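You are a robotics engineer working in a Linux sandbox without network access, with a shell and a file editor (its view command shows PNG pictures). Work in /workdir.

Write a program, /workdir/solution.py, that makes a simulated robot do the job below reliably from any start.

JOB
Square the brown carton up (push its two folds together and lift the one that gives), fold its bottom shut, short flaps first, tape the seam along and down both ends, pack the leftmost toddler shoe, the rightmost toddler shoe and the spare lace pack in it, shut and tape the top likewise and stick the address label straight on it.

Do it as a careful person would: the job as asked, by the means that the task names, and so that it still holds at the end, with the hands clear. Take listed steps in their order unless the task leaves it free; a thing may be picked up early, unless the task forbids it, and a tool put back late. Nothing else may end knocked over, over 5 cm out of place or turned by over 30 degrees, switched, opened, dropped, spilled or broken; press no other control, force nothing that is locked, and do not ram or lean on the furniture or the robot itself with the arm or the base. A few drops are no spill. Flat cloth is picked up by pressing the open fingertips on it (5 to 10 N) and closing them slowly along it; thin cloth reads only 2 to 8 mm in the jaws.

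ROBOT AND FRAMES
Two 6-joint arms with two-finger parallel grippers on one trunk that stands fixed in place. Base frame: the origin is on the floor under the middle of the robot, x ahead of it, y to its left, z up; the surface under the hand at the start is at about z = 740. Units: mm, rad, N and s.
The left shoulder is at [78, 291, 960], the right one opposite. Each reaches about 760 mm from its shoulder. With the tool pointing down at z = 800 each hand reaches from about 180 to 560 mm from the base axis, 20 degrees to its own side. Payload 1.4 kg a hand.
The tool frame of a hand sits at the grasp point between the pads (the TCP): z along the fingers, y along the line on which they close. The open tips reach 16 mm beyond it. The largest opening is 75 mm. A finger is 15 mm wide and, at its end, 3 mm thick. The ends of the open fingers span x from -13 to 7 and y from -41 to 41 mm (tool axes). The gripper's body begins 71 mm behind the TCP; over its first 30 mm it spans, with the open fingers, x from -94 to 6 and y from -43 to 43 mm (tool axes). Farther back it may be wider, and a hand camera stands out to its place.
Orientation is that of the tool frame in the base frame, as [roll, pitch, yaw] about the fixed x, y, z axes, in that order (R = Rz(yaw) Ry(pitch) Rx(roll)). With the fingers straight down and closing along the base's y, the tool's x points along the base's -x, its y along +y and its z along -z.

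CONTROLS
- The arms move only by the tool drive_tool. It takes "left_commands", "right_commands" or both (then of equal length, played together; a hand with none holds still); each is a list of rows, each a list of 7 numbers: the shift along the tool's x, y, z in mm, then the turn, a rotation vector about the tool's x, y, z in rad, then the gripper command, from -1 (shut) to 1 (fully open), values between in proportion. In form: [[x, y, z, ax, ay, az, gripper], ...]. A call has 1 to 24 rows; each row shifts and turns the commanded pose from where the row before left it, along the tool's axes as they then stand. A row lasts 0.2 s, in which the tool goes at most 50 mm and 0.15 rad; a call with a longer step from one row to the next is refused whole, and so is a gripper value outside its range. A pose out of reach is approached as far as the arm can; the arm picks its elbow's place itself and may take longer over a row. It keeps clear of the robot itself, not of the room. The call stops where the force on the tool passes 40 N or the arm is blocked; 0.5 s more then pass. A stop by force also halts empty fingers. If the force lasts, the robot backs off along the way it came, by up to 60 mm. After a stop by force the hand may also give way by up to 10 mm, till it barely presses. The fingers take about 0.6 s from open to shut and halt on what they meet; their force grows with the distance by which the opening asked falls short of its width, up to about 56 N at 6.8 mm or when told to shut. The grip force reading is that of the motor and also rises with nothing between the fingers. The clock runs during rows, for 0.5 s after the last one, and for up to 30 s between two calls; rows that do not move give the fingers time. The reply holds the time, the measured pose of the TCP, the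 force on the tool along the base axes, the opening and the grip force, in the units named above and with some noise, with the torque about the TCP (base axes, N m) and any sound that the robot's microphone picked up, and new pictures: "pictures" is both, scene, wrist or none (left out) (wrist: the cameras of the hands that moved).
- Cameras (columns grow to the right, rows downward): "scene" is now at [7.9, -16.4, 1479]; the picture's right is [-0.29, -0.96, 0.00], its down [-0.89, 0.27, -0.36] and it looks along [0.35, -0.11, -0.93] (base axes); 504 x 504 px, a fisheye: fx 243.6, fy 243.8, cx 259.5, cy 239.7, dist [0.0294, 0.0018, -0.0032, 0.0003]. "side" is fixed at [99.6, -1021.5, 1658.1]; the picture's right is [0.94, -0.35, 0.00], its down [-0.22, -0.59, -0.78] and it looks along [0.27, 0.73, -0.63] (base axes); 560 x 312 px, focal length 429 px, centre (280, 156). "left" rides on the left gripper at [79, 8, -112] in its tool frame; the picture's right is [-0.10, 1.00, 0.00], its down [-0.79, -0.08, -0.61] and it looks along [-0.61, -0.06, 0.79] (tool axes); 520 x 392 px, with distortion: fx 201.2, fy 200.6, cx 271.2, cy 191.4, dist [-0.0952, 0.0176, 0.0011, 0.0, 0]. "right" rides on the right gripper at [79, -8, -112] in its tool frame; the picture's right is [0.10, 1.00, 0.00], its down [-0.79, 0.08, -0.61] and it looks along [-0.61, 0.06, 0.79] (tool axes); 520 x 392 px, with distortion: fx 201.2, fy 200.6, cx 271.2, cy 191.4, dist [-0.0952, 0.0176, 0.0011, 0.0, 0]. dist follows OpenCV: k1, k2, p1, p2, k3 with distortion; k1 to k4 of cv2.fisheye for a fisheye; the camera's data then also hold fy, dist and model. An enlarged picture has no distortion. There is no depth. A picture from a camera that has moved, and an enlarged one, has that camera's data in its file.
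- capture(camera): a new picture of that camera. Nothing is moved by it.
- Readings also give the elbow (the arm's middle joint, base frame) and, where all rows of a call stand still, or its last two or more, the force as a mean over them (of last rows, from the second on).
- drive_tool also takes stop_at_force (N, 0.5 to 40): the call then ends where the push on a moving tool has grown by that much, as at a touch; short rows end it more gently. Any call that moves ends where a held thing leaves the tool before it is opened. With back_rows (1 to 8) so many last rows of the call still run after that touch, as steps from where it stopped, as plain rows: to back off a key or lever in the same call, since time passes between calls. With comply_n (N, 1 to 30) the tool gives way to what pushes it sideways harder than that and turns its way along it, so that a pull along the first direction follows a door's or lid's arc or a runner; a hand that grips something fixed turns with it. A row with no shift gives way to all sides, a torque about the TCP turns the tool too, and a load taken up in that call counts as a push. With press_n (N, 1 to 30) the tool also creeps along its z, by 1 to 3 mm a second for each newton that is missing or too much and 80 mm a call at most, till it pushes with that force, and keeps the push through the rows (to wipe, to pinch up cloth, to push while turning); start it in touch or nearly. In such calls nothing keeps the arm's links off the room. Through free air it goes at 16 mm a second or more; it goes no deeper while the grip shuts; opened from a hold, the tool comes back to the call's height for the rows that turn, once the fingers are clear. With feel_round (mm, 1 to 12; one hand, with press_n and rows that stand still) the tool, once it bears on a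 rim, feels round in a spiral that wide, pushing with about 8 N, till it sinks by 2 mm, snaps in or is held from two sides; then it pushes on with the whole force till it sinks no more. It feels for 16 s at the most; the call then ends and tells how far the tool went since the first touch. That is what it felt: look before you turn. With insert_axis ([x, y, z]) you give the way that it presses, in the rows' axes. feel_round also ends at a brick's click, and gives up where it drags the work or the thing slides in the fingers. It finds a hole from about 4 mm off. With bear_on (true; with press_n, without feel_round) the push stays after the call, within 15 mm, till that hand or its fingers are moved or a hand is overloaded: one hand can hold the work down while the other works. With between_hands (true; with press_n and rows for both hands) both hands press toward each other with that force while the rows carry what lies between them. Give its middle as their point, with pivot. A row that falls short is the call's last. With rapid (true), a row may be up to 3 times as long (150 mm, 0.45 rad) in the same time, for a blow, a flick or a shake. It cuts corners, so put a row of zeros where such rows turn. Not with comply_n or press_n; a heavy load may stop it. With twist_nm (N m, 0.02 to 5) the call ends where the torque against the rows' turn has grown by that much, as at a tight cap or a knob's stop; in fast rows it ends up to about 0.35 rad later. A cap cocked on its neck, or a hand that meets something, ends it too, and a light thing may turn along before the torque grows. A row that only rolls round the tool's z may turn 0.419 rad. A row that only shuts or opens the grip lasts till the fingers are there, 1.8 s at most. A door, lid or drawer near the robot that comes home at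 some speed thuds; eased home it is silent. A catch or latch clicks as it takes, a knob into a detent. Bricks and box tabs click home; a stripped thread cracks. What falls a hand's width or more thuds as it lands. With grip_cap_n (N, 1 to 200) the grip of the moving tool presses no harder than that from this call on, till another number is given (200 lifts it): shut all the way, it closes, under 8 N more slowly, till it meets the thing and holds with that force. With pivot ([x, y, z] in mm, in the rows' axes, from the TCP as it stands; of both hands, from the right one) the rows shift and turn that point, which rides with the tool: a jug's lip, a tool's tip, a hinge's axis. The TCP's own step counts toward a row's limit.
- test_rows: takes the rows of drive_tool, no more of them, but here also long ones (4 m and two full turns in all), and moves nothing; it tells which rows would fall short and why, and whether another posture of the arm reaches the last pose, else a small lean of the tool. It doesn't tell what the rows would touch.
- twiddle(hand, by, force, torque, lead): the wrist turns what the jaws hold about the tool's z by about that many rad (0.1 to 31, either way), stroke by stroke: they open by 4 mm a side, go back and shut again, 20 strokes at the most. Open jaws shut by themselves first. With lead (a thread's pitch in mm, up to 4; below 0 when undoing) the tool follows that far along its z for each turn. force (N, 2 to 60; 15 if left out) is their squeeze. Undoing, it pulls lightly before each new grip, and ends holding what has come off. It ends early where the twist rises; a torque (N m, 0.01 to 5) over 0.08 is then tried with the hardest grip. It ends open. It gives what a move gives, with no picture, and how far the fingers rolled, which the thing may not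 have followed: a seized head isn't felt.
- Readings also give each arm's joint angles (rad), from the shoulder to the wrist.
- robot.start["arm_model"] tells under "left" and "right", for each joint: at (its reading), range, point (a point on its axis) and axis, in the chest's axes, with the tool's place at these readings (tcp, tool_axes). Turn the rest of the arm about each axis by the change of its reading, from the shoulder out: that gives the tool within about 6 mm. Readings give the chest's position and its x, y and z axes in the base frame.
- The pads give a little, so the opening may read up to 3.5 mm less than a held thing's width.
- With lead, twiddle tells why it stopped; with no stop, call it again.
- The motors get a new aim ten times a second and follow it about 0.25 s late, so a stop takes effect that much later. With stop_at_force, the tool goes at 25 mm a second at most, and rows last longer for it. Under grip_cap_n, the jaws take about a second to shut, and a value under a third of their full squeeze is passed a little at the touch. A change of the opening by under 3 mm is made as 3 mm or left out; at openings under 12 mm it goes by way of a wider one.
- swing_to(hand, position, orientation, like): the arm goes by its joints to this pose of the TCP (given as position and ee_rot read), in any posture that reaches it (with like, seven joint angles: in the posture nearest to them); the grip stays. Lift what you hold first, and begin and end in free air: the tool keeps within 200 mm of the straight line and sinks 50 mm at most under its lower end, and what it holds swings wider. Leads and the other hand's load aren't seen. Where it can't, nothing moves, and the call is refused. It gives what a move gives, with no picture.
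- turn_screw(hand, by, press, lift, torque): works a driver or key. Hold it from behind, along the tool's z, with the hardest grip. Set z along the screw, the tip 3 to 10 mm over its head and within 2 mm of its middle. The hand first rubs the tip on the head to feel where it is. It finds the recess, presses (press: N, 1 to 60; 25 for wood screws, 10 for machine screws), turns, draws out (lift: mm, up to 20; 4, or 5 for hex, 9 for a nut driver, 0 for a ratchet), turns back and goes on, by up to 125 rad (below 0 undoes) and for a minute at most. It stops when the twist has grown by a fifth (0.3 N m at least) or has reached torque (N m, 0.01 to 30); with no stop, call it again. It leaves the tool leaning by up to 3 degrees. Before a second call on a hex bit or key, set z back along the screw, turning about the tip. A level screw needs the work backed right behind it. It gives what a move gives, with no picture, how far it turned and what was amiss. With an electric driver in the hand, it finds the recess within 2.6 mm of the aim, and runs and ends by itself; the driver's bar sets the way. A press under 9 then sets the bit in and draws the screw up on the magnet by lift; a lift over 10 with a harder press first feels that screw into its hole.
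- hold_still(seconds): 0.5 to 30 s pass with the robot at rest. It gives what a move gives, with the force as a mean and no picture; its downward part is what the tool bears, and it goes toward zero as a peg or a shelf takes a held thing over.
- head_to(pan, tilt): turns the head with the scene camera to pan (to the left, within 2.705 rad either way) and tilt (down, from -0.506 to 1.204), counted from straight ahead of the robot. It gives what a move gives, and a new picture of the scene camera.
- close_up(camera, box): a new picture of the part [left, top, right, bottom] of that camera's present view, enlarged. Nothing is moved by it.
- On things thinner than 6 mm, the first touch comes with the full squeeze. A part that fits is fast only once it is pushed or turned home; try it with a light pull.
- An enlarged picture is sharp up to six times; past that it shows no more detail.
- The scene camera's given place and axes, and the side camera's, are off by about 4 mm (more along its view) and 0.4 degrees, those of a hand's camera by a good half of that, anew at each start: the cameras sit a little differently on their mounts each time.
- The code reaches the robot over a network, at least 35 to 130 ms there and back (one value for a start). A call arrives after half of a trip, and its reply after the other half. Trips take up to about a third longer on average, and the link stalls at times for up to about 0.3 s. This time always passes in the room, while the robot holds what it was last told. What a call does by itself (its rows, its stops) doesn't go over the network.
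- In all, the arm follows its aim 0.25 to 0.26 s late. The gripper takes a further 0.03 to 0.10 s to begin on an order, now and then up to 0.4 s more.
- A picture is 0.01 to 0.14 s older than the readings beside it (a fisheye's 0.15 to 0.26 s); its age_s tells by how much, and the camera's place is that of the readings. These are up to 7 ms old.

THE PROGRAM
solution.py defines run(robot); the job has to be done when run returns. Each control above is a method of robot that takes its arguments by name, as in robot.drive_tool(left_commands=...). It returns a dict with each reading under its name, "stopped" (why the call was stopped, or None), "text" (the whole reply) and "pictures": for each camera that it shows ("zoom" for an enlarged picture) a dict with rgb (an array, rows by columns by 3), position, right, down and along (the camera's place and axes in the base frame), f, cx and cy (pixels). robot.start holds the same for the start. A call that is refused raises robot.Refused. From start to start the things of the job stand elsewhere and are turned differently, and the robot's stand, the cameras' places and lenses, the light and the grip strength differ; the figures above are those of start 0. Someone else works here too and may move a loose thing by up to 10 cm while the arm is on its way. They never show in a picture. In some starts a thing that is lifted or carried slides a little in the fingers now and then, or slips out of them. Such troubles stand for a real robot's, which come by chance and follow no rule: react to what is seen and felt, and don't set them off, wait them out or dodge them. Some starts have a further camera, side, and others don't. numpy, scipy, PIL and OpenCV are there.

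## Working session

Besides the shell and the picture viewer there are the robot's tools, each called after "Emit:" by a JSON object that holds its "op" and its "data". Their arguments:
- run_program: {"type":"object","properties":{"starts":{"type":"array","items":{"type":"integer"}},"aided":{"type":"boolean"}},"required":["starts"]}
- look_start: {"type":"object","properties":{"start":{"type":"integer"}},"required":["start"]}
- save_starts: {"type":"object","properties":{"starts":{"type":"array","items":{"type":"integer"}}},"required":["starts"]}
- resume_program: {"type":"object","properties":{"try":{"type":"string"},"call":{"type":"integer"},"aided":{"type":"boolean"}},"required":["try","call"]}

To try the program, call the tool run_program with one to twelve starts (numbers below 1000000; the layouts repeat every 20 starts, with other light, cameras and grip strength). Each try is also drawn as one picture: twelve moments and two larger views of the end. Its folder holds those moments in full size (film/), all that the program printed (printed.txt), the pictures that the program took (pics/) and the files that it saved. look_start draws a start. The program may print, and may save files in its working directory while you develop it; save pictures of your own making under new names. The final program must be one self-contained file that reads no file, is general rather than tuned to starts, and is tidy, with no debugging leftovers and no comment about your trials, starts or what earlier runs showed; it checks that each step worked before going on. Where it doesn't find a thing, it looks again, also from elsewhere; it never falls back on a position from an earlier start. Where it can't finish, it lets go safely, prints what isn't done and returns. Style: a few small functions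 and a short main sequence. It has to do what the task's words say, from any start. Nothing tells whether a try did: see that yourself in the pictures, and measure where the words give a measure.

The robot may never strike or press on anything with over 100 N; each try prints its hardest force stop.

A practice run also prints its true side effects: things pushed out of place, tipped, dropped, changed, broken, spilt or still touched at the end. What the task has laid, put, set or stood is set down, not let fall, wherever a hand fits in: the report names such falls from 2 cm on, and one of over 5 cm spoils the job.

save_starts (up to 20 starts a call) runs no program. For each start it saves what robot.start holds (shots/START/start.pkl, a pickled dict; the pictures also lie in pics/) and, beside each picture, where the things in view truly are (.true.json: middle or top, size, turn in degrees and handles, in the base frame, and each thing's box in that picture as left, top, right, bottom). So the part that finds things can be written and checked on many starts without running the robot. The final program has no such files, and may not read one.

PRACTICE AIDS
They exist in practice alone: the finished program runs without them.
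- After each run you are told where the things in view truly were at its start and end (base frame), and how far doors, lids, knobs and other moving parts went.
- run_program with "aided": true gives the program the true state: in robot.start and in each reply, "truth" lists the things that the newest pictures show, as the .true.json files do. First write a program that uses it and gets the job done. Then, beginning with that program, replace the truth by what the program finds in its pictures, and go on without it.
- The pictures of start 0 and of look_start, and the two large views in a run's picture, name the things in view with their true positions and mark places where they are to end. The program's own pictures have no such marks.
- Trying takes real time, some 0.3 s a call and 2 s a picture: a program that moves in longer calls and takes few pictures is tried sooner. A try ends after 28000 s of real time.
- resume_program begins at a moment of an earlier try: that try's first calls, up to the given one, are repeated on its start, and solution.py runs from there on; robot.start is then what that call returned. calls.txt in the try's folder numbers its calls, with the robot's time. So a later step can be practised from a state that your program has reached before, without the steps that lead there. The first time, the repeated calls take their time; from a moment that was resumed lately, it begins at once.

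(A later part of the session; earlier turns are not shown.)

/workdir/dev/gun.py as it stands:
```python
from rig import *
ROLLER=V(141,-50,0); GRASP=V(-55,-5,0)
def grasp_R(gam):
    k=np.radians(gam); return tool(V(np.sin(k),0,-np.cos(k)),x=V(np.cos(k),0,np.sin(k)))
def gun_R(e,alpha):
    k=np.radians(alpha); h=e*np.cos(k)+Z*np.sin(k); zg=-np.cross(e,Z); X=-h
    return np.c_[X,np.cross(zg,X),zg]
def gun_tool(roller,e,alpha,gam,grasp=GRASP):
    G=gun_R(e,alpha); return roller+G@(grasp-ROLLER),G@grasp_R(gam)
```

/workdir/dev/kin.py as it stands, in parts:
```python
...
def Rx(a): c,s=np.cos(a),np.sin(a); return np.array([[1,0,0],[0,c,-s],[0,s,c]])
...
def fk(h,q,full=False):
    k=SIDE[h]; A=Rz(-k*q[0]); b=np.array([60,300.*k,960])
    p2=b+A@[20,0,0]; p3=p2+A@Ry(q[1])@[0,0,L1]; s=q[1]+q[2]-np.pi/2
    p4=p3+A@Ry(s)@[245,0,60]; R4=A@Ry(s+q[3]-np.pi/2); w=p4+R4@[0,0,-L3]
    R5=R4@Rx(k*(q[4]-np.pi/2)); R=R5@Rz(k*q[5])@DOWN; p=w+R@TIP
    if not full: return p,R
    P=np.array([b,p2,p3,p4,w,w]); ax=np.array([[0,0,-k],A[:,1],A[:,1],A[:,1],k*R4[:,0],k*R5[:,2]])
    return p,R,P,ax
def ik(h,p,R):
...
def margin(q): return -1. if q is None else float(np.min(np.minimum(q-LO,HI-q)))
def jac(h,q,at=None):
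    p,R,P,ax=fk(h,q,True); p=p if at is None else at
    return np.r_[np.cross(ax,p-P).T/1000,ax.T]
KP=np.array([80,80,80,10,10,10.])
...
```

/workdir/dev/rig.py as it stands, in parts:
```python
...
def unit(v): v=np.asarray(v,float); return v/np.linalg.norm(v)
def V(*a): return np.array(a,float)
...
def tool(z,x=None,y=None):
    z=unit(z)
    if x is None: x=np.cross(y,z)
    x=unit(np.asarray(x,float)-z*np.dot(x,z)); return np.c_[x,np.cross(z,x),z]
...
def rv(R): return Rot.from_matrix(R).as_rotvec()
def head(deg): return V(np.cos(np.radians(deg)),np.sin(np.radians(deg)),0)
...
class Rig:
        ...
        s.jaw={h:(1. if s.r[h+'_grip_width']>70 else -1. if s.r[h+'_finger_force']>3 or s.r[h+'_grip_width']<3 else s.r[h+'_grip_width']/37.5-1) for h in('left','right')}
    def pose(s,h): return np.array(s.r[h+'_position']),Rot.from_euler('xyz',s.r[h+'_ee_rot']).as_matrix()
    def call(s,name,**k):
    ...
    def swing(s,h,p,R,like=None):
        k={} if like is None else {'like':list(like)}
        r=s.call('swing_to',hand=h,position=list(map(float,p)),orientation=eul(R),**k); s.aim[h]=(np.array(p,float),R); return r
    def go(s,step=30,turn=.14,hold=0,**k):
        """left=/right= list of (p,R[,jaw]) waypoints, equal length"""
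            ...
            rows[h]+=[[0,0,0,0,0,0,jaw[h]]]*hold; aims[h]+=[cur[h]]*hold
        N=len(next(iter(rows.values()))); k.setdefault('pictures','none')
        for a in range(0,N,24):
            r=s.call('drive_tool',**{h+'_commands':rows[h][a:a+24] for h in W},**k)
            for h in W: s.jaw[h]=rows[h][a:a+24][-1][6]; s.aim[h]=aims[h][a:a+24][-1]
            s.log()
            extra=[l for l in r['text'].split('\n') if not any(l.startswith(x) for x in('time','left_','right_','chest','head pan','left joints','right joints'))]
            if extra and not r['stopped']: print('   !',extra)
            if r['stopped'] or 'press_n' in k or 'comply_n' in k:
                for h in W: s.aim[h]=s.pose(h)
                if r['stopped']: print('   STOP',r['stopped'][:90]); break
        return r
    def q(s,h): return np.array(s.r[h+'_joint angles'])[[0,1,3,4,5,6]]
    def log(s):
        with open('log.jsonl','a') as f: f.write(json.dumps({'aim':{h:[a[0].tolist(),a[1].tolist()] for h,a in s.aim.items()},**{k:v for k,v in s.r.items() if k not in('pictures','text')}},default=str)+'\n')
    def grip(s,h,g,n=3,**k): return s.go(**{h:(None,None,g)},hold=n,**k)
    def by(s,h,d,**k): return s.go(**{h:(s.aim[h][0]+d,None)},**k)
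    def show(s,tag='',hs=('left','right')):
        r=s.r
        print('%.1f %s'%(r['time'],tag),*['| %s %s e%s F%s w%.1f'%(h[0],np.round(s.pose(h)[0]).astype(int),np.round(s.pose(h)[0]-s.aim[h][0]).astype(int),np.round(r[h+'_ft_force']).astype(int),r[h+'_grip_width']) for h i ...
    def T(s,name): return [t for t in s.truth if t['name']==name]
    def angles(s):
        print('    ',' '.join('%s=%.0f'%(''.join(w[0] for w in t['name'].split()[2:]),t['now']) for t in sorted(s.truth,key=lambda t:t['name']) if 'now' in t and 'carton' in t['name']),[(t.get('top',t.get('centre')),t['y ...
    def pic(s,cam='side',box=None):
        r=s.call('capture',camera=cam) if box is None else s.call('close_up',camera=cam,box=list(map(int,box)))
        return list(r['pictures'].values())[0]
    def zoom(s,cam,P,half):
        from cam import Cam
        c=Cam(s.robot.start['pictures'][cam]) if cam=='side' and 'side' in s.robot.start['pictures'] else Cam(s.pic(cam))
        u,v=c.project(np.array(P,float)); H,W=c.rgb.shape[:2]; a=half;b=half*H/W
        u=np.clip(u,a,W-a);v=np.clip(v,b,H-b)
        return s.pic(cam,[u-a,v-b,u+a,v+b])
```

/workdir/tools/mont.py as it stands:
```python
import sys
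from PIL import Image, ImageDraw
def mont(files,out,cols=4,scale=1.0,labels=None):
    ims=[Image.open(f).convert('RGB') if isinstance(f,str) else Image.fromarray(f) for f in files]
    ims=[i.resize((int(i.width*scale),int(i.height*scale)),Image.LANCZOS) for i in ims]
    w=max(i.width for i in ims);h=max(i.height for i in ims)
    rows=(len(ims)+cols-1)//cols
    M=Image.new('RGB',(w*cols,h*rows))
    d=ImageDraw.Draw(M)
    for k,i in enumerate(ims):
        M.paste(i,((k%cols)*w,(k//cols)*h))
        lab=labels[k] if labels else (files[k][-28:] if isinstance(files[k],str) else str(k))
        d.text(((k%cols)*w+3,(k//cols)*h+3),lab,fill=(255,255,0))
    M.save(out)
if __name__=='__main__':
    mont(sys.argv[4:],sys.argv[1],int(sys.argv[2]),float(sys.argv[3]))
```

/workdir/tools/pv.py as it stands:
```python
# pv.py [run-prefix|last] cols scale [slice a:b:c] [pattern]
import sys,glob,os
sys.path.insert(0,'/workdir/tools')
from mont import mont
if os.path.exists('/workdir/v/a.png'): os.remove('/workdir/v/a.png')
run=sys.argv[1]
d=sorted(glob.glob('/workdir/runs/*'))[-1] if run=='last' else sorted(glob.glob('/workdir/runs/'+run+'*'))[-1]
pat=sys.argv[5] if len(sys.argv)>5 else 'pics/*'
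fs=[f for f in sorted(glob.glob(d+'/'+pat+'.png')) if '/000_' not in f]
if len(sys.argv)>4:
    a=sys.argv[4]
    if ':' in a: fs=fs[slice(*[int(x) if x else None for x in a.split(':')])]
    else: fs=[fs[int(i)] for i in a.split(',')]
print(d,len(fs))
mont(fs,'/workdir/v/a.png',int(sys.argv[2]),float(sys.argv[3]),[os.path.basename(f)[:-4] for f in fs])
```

View /workdir/v/a.png

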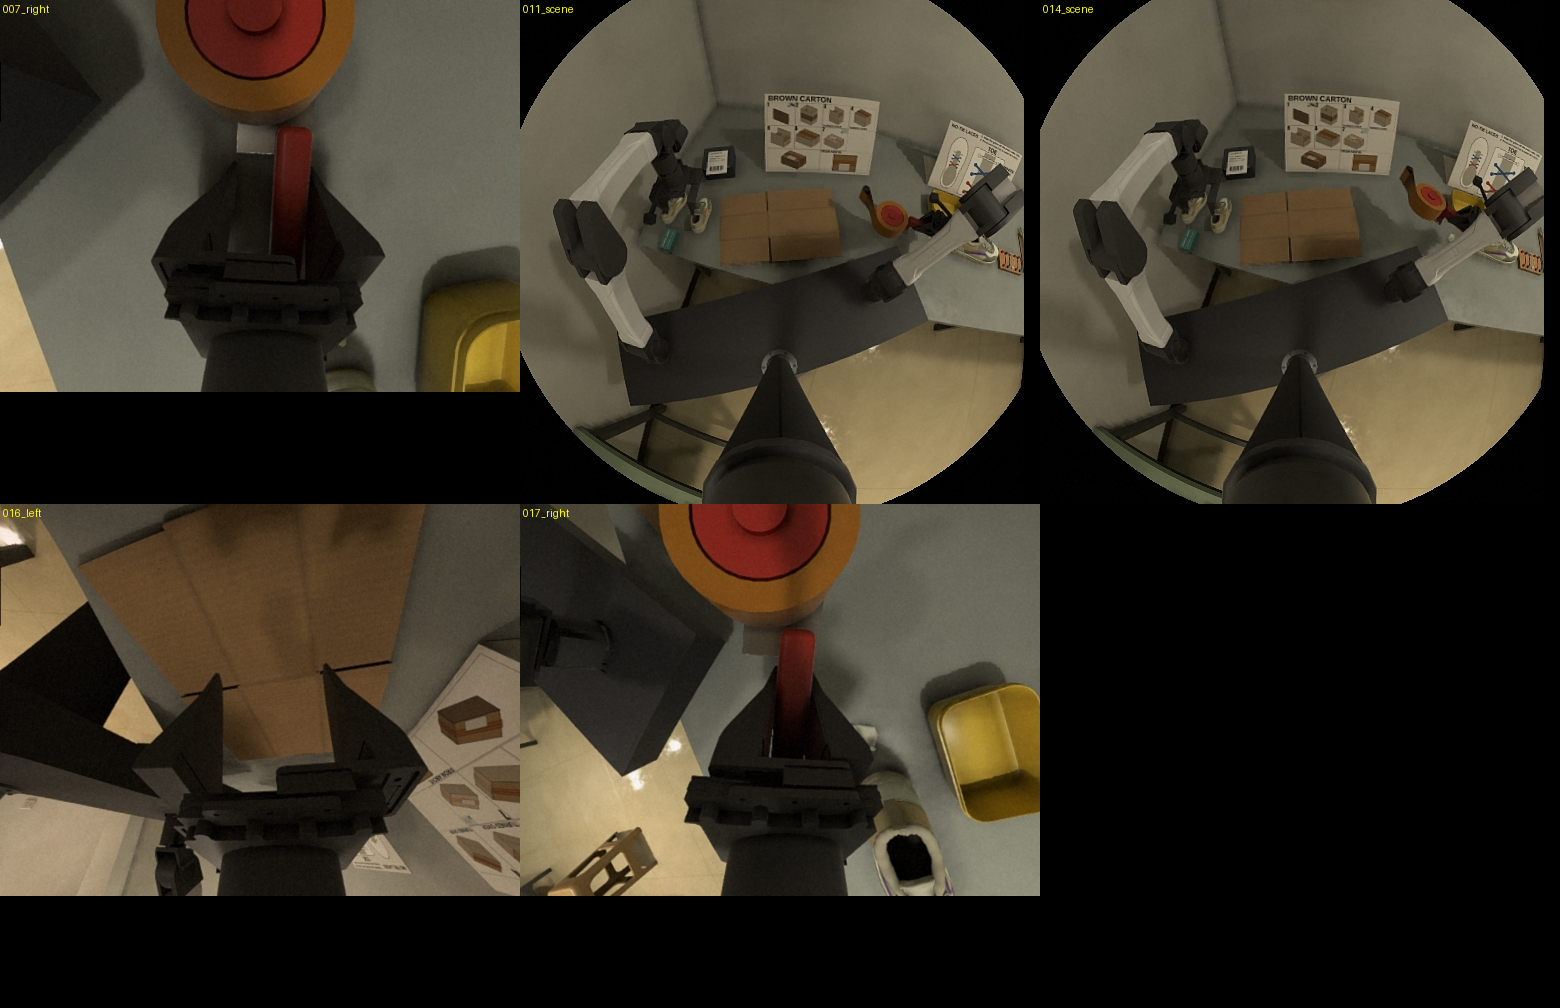

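```bash
cd /workdir
sed -i 's/GRASP=V(-55,-5,0)/GRASP=V(-50,-17.5,0)/' dev/gun.py
python3 - <<'E'
s=open('/workdir/dev/rig.py').read()
s=s.replace("    def grip(s","""    def travel(s,**k):
        W={h:k.pop(h) for h in('left','right') if h in k}; Q={h:(ik(h,*s.aim[h]),ik(h,*w[:2])) for h,w in W.items()}
        for h in W:
            if margin(Q[h][1])<0: raise ValueError(('unreachable',h,W[h],Q[h][1]))
        n=int(max(np.abs(b-a).max() for a,b in Q.values())/.05)+1
        def ok(n): return all(np.linalg.norm(fk(h,a+(b-a)*(i+1)/n)[0]-fk(h,a+(b-a)*i/n)[0])<39 and np.linalg.norm(rv(fk(h,a+(b-a)*(i+1)/n)[1].T@fk(h,a+(b-a)*i/n)[1]))<.139 for h,(a,b) in Q.items() for i in range(n))
        n=next(m for m in range(1,200) if ok(m))
        return s.go(**{h:[fk(h,a+(b-a)*(i+1)/n)+tuple(W[h][2:]) for i in range(n)] for h,(a,b) in Q.items()},step=40,**k)
    def grip(s""",1)
s=s.replace("if r['stopped'] or 'press_n'","if 'out of reach' in r['text']: raise ValueError('reach')\n            if r['stopped'] or 'press_n'")
open('/workdir/dev/rig.py','w').write(s)
E
cat >> dev/gun.py <<'E'
def pick_gun(g,gam=30):
    t=g.T('red tape gun')[0]
    X=head(t['yaw']); G=np.c_[X,np.cross(Z,X),Z]; p=V(*t['centre'])+G@GRASP; R=G@grasp_R(gam)
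    g.travel(right=(p-R[:,2]*100,R,.4)); g.go(right=(p-Z*4,R),step=10,hold=1)
    g.grip('right',-1); g.by('right',Z*160,step=12)
def gun_truth(g):
    t=g.T('red tape gun')
    if not t: return
    t=t[0]; p,R=g.pose('right'); print('    gun',t['centre'],t['yaw'],t['tilt'],t['size'],'in tool c',R.T@(t['centre']-p),'h',R.T@(t['handles'][0]-p),[x for x in g.truth if 'tape' in x['name'] and 'gun' not in x['name']])
def look_from(pos,at,up=Z):
    "tool pose whose left camera is at pos and looks at the point (above the fingers in the picture)"
    d=unit(V(*at)-pos); r=unit(np.cross(d,up)); dn=np.cross(d,r)
    C=np.c_[r,dn,d]@Rx(np.radians(-14)); M=np.c_[unit([-.10,1,0]),np.cross(unit([-.61,-.06,.79]),unit([-.10,1,0])),unit([-.61,-.06,.79])]
    U,_,W=np.linalg.svd(C@M.T); R=U@W
    return pos-R@V(79,8,-112),R
E
cat > solution.py <<'E'
import sys; sys.path.insert(0,'/workdir/dev')
from gun import *
def run(robot):
    g=Rig(robot)
    g.go(left=(V(400,150,950),tool(-Z,x=-head(-20))),right=(V(300,-420,950),tool(-Z,x=head(80))))
    g.pic('scene')
    pick_gun(g); gun_truth(g)
    e=head(110); S=V(400,-260,766)
    g.travel(right=gun_tool(S+Z*80,e,70,30),hold=2); g.show('over',['right']); g.pic('scene'); gun_truth(g)
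    g.travel(left=(V(500,40,800),tool(head(-100)*.1-Z*1,x=head(-110))))
    g.pic('left')
    g.go(right=gun_tool(S-Z*10,e,70,30),step=8,hold=2); g.show('down',['right']); gun_truth(g); g.pic('left'); g.zoom('side',S,50)
    for k in (30,60,120):
        g.go(right=gun_tool(S-Z*10+e*k,e,70,30),step=8,hold=2); g.show(k,['right']); g.pic('scene'); gun_truth(g); g.zoom('side',S+e*k/2,50); g.angles()
E
python3 - <<'E'
import sys;sys.path[:0]=['/workdir/dev']
from gun import *
print(ik('left',V(500,40,800),tool(head(-100)*.1-Z*1,x=head(-110))))
E
```

```text
[0.42 1.07 0.94 1.1  1.47 1.64]
```

Emit:
{"op": "run_program", "data": {"starts": [3], "aided": true}}

```text
start 3: the program ran to its end; ended at 34 s after 23 calls; force stops 0; side effects: parcel gun is still touched; picture: runs/011_start3/film.png
truly, at the start (base frame, mm): brown carton middle [405.0, -44.0, 742.0], turned -102.0 degrees; toddler shoe middle [570.0, 231.0, 771.0], turned -128.0 degrees; brown carton inside top [362.0, -34.0, 828.0], turned -102.0 degrees; toddler shoe middle [501.0, 129.0, 771.0], turned -113.0 degrees; spare lace pack middle [434.0, 261.0, 754.0], turned -31.0 degrees; address label middle [673.0, 30.0, 815.0], turned -102.0 degrees; brown carton front bottom flap middle [313.0, -24.0, 742.0], turned to 0.0 degrees (shut 90.0, open 0.0); brown carton left bottom flap middle [325.0, 10.0, 749.0], turned to 0.0 degrees (shut 90.0, open 0.0); brown carton back bottom flap middle [278.0, -190.0, 752.0], turned to 0.0 degrees (shut 90.0, open 0.0); brown carton right bottom flap middle [274.0, -225.0, 745.0], turned to -0.0 degrees (shut 90.0, open 0.0); brown carton left wall middle [413.0, -9.0, 749.0], turned to 2.0 degrees (shut 90.0, open 0.0); brown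 carton back wall middle [370.0, -210.0, 752.0], turned to 178.0 degrees (shut 90.0, open 0.0); brown carton right wall middle [362.0, -244.0, 745.0], turned to 2.0 degrees (shut 90.0, open 0.0); brown carton left top flap middle [500.0, -28.0, 749.0], turned to 0.0 degrees (shut 90.0, open 0.0); brown carton front top flap middle [497.0, -63.0, 742.0], turned to 0.0 degrees (shut 90.0, open 0.0); brown carton back top flap middle [461.0, -229.0, 752.0], turned to 0.0 degrees (shut 90.0, open 0.0)
truly, at the end (base frame, mm): toddler shoe middle [570.0, 231.0, 771.0], turned -128.0 degrees; brown carton inside top [362.0, -34.0, 829.0], turned -102.0 degrees; toddler shoe middle [501.0, 129.0, 771.0], turned -113.0 degrees; spare lace pack middle [434.0, 261.0, 754.0], turned -31.0 degrees; address label middle [673.0, 30.0, 815.0], turned -102.0 degrees; red tape gun middle [360.0, -158.0, 916.0], turned -67.0 degrees; brown carton left top flap middle [500.0, -28.0, 749.0], turned to 0.0 degrees (shut 90.0, open 0.0); brown carton left wall middle [413.0, -9.0, 749.0], turned to 2.0 degrees (shut 90.0, open 0.0); brown carton front top flap middle [497.0, -63.0, 742.0], turned to -0.0 degrees (shut 90.0, open 0.0); brown carton left bottom flap middle [325.0, 10.0, 749.0], turned to 0.0 degrees (shut 90.0, open 0.0); label feeder middle [699.0, 25.0, 777.0], turned -102.0 degrees; brown carton front bottom flap middle [313.0, -24.0, 742.0], turned to 0.0 degrees (shut 90.0, open 0.0); brown carton back wall middle [370.0, -210.0, 752.0], turned to 178.0 degrees (shut 90.0, open 0.0); brown carton back bottom flap middle [278.0, -190.0, 752.0], turned to 0.0 degrees (shut 90.0, open 0.0); brown carton right wall middle [362.0, -244.0, 745.0], turned to 2.0 degrees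 (shut 90.0, open 0.0); brown carton right bottom flap middle [274.0, -225.0, 745.0], turned to 0.0 degrees (shut 90.0, open 0.0)
truly, parts that move: brown carton front bottom flap turns from 90 (shut) to 0 (open) degrees: 0 at the start, 0 to 0 on the way, 0 at the end; brown carton left bottom flap turns from 90 (shut) to 0 (open) degrees: 0 at the start, 0 to 0 on the way, 0 at the end; brown carton back bottom flap turns from 90 (shut) to 0 (open) degrees: 0 at the start, 0 to 0 on the way, 0 at the end; brown carton right bottom flap turns from 90 (shut) to 0 (open) degrees: -0 at the start, -0 to -0 on the way, 0 at the end; brown carton left wall turns from 90 (shut) to 0 (open) degrees: 2 at the start, 2 to 2 on the way, 2 at the end; brown carton back wall turns from 90 (shut) to 0 (open) degrees: 178 at the start, 178 to 178 on the way, 178 at the end; brown carton right wall turns from 90 (shut) to 0 (open) degrees: 2 at the start, 2 to 2 on the way, 2 at the end; brown carton left top flap turns from 90 (shut) to 0 (open) degrees: 0 at the start, 0 to 0 on the way, 0 at the end
    gun [243.0, -490.0, 902.0] 47.0 2 [307.0, 125.0, 58.0] in tool c [ 48.02 -13.23  29.31] h [-35.26  -1.08 -15.74] []
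20.3 over | r [ 375 -229 1010] e[-13  -1 -27] F[ 3  0 -2] w21.8
    gun [370.0, -263.0, 960.0] -97.0 83 [307.0, 125.0, 58.0] in tool c [ 55.95 -13.42  19.63] h [-27.67  -0.65 -24.22] []
27.0 down | r [ 393 -226  961] e[ 5  2 15] F[-1 -1  5] w21.8
    gun [397.0, -259.0, 912.0] -68.0 91 [307.0, 125.0, 58.0] in tool c [ 54.11 -14.53  20.12] h [-29.45  -1.68 -24.42] []
29.2 30 | r [ 384 -203  961] e[ 6 -4 14] F[-1 -3  2] w21.8
    gun [388.0, -239.0, 913.0] -69.0 91 [307.0, 125.0, 58.0] in tool c [ 54.37 -15.87  19.84] h [-28.82  -2.69 -24.73] []
     bbf=0 btf=0 bw=178 fbf=-0 ftf=-0 lbf=0 ltf=0 lw=2 rw=2 [([361.0, -37.0, 833.0], -102.0, None)]
31.2 60 | r [ 374 -177  961] e[ 7 -6 14] F[ 0 -4  1] w21.8
    gun [379.0, -215.0, 914.0] -68.0 92 [307.0, 125.0, 58.0] in tool c [ 54.23 -17.11  19.49] h [-28.83  -3.55 -24.34] []
     bbf=0 btf=0 bw=178 fbf=-0 ftf=-0 lbf=0 ltf=0 lw=2 rw=2 [([361.0, -37.0, 833.0], -102.0, None)]
34.1 120 | r [ 355 -121  963] e[ 8 -6 16] F[-2 -5  3] w21.8
    gun [360.0, -158.0, 916.0] -67.0 93 [307.0, 125.0, 58.0] in tool c [ 54.15 -17.28  19.79] h [-28.93  -3.06 -23.8 ] []
     bbf=0 bw=178 fbf=0 ftf=-0 lbf=0 ltf=0 lw=2 rbf=0 rw=2 [([362.0, -34.0, 829.0], -102.0, None)]
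```

```bash
cd /workdir; python3 tools/pv.py last 3 1 1,2,3,4,6,7,8,9,10
```

```text
/workdir/runs/011_start3 9
```

View /workdir/v/a.png

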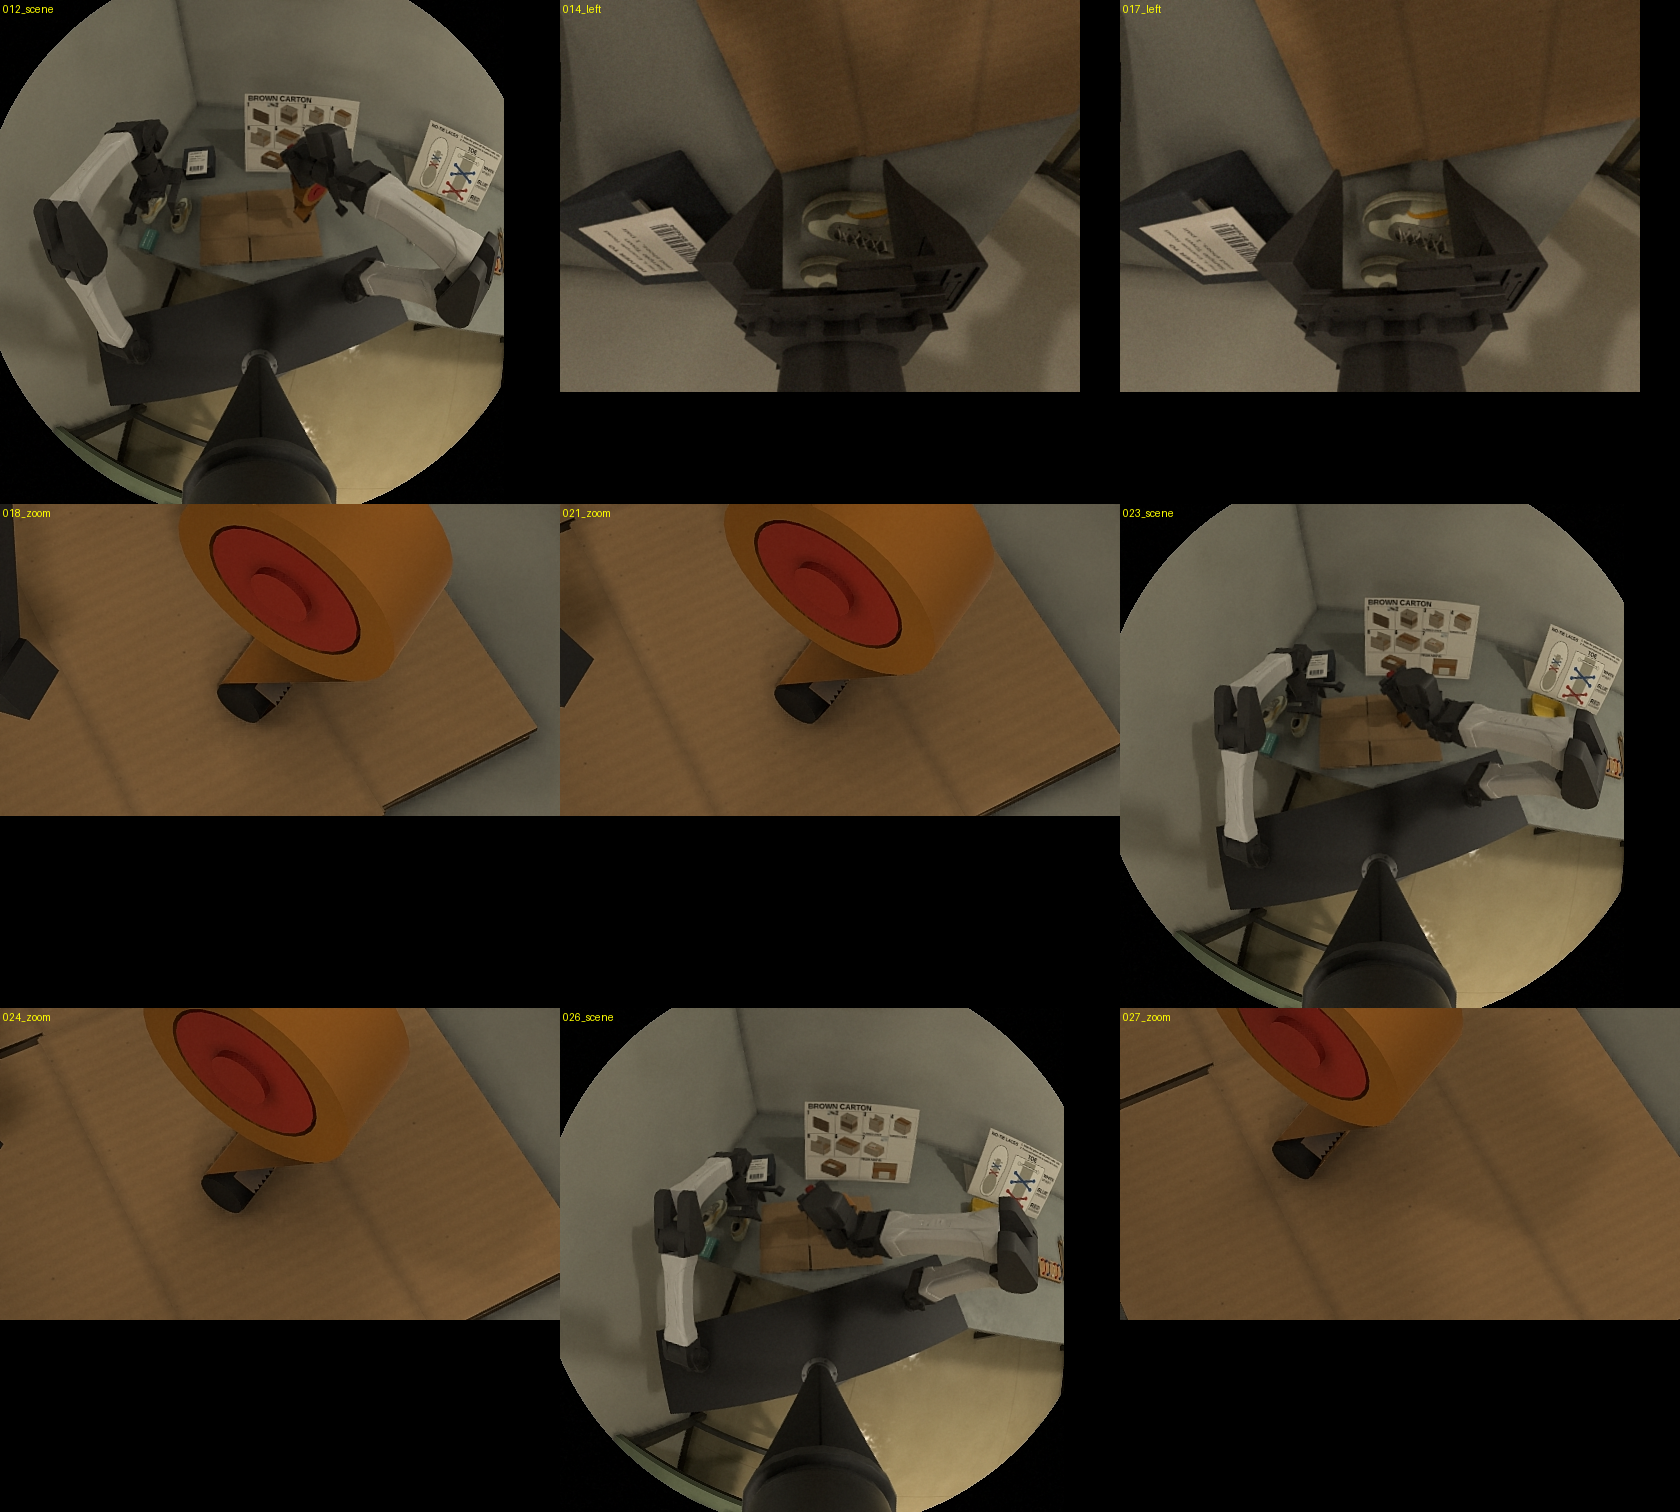

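```bash
cd /workdir
python3 - <<'E'
s=open('/workdir/dev/rig.py').read()
s=s.replace("    def pose(s,h)","""        if s.r['time']>0: s.recall()
    def recall(s):
        import glob
        for f in sorted(glob.glob('/workdir/runs/*/log.jsonl'))[::-1]:
            best=None
            for l in open(f):
                e=json.loads(l)
                if e['time']<=s.r['time']+.05: best=e
            if best and s.r['time']-best['time']<12 and all(np.linalg.norm(V(*best[h+'_position'])-s.pose(h)[0])<4 for h in s.aim):
                s.aim={h:(np.array(a[0]),np.array(a[1])) for h,a in best['aim'].items()}; s.jaw=best.get('jaw',s.jaw); s.memo=best.get('memo',{}); s.log(); return
        print('NO RECALL')
    memo={}
    def pose(s,h)""",1)
s=s.replace("json.dumps({'aim'","json.dumps({'jaw':s.jaw,'memo':s.memo,'aim'")
s=s.replace("            s.log()\n","")
s=s.replace("                if r['stopped']: print('   STOP',r['stopped'][:90]); break","            s.log()\n            if r['stopped']: print('   STOP',r['stopped'][:90]); break")
s=s.replace("s.aim[h]=(np.array(p,float),R); return r","s.aim[h]=(np.array(p,float),R); s.log(); return r")
open('/workdir/dev/rig.py','w').write(s)
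E
cat >> dev/gun.py <<'E'
W_GUN=5.5
def gun_cmd(roller,e,alpha,gam=30,F=V(0,0,0)):
    p,R=gun_tool(roller,e,alpha,gam); q=ik('right',p,R); G=gun_R(e,alpha)
    if margin(q)<0: print('GUN UNREACH',roller,alpha,q)
    tau=jac('right',q,roller+G@(V(25,0,0)-ROLLER))[:3].T@(Z*W_GUN)+jac('right',q,roller)[:3].T@F
    return fk('right',q+tau/KP)
E
sed -n 14,24p runs/011_start3/calls.txt
cat > solution.py <<'E'
import sys; sys.path.insert(0,'/workdir/dev')
from gun import *
def run(robot):
    g=Rig(robot)
    g.travel(left=(V(350,350,950),tool(-Z,x=-head(0))))
    g.by('right',Z*60)
    for ed,S,al,F in ((110,V(400,-260,766),35,15),(110,V(440,-260,766),100,15),(168,V(440,-15,763),60,15)):
        e=head(ed)
        g.travel(right=gun_cmd(S+Z*40,e,al),hold=2); g.show('over',['right'])
        g.go(right=gun_cmd(S,e,al,F=-Z*F),step=8,hold=4); g.show('down',['right']); gun_truth(g)
        g.go(right=[gun_cmd(S+e*k,e,al,F=-Z*F) for k in (35,70)],step=8,hold=2); g.show('roll',['right']); gun_truth(g); g.zoom('side',S+e*35,50)
        g.go(right=gun_cmd(S+e*70+Z*50,e,al),step=8,hold=2); g.show('up',['right']); g.zoom('side',S+e*35,50)
E
```

```text
14 27.3 s close_up
15 29.2 s drive_tool
16 29.3 s capture
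17 29.4 s close_up
18 31.2 s drive_tool
19 31.4 s capture
20 31.5 s close_up
21 34.1 s drive_tool
22 34.2 s capture
23 34.4 s close_up
```

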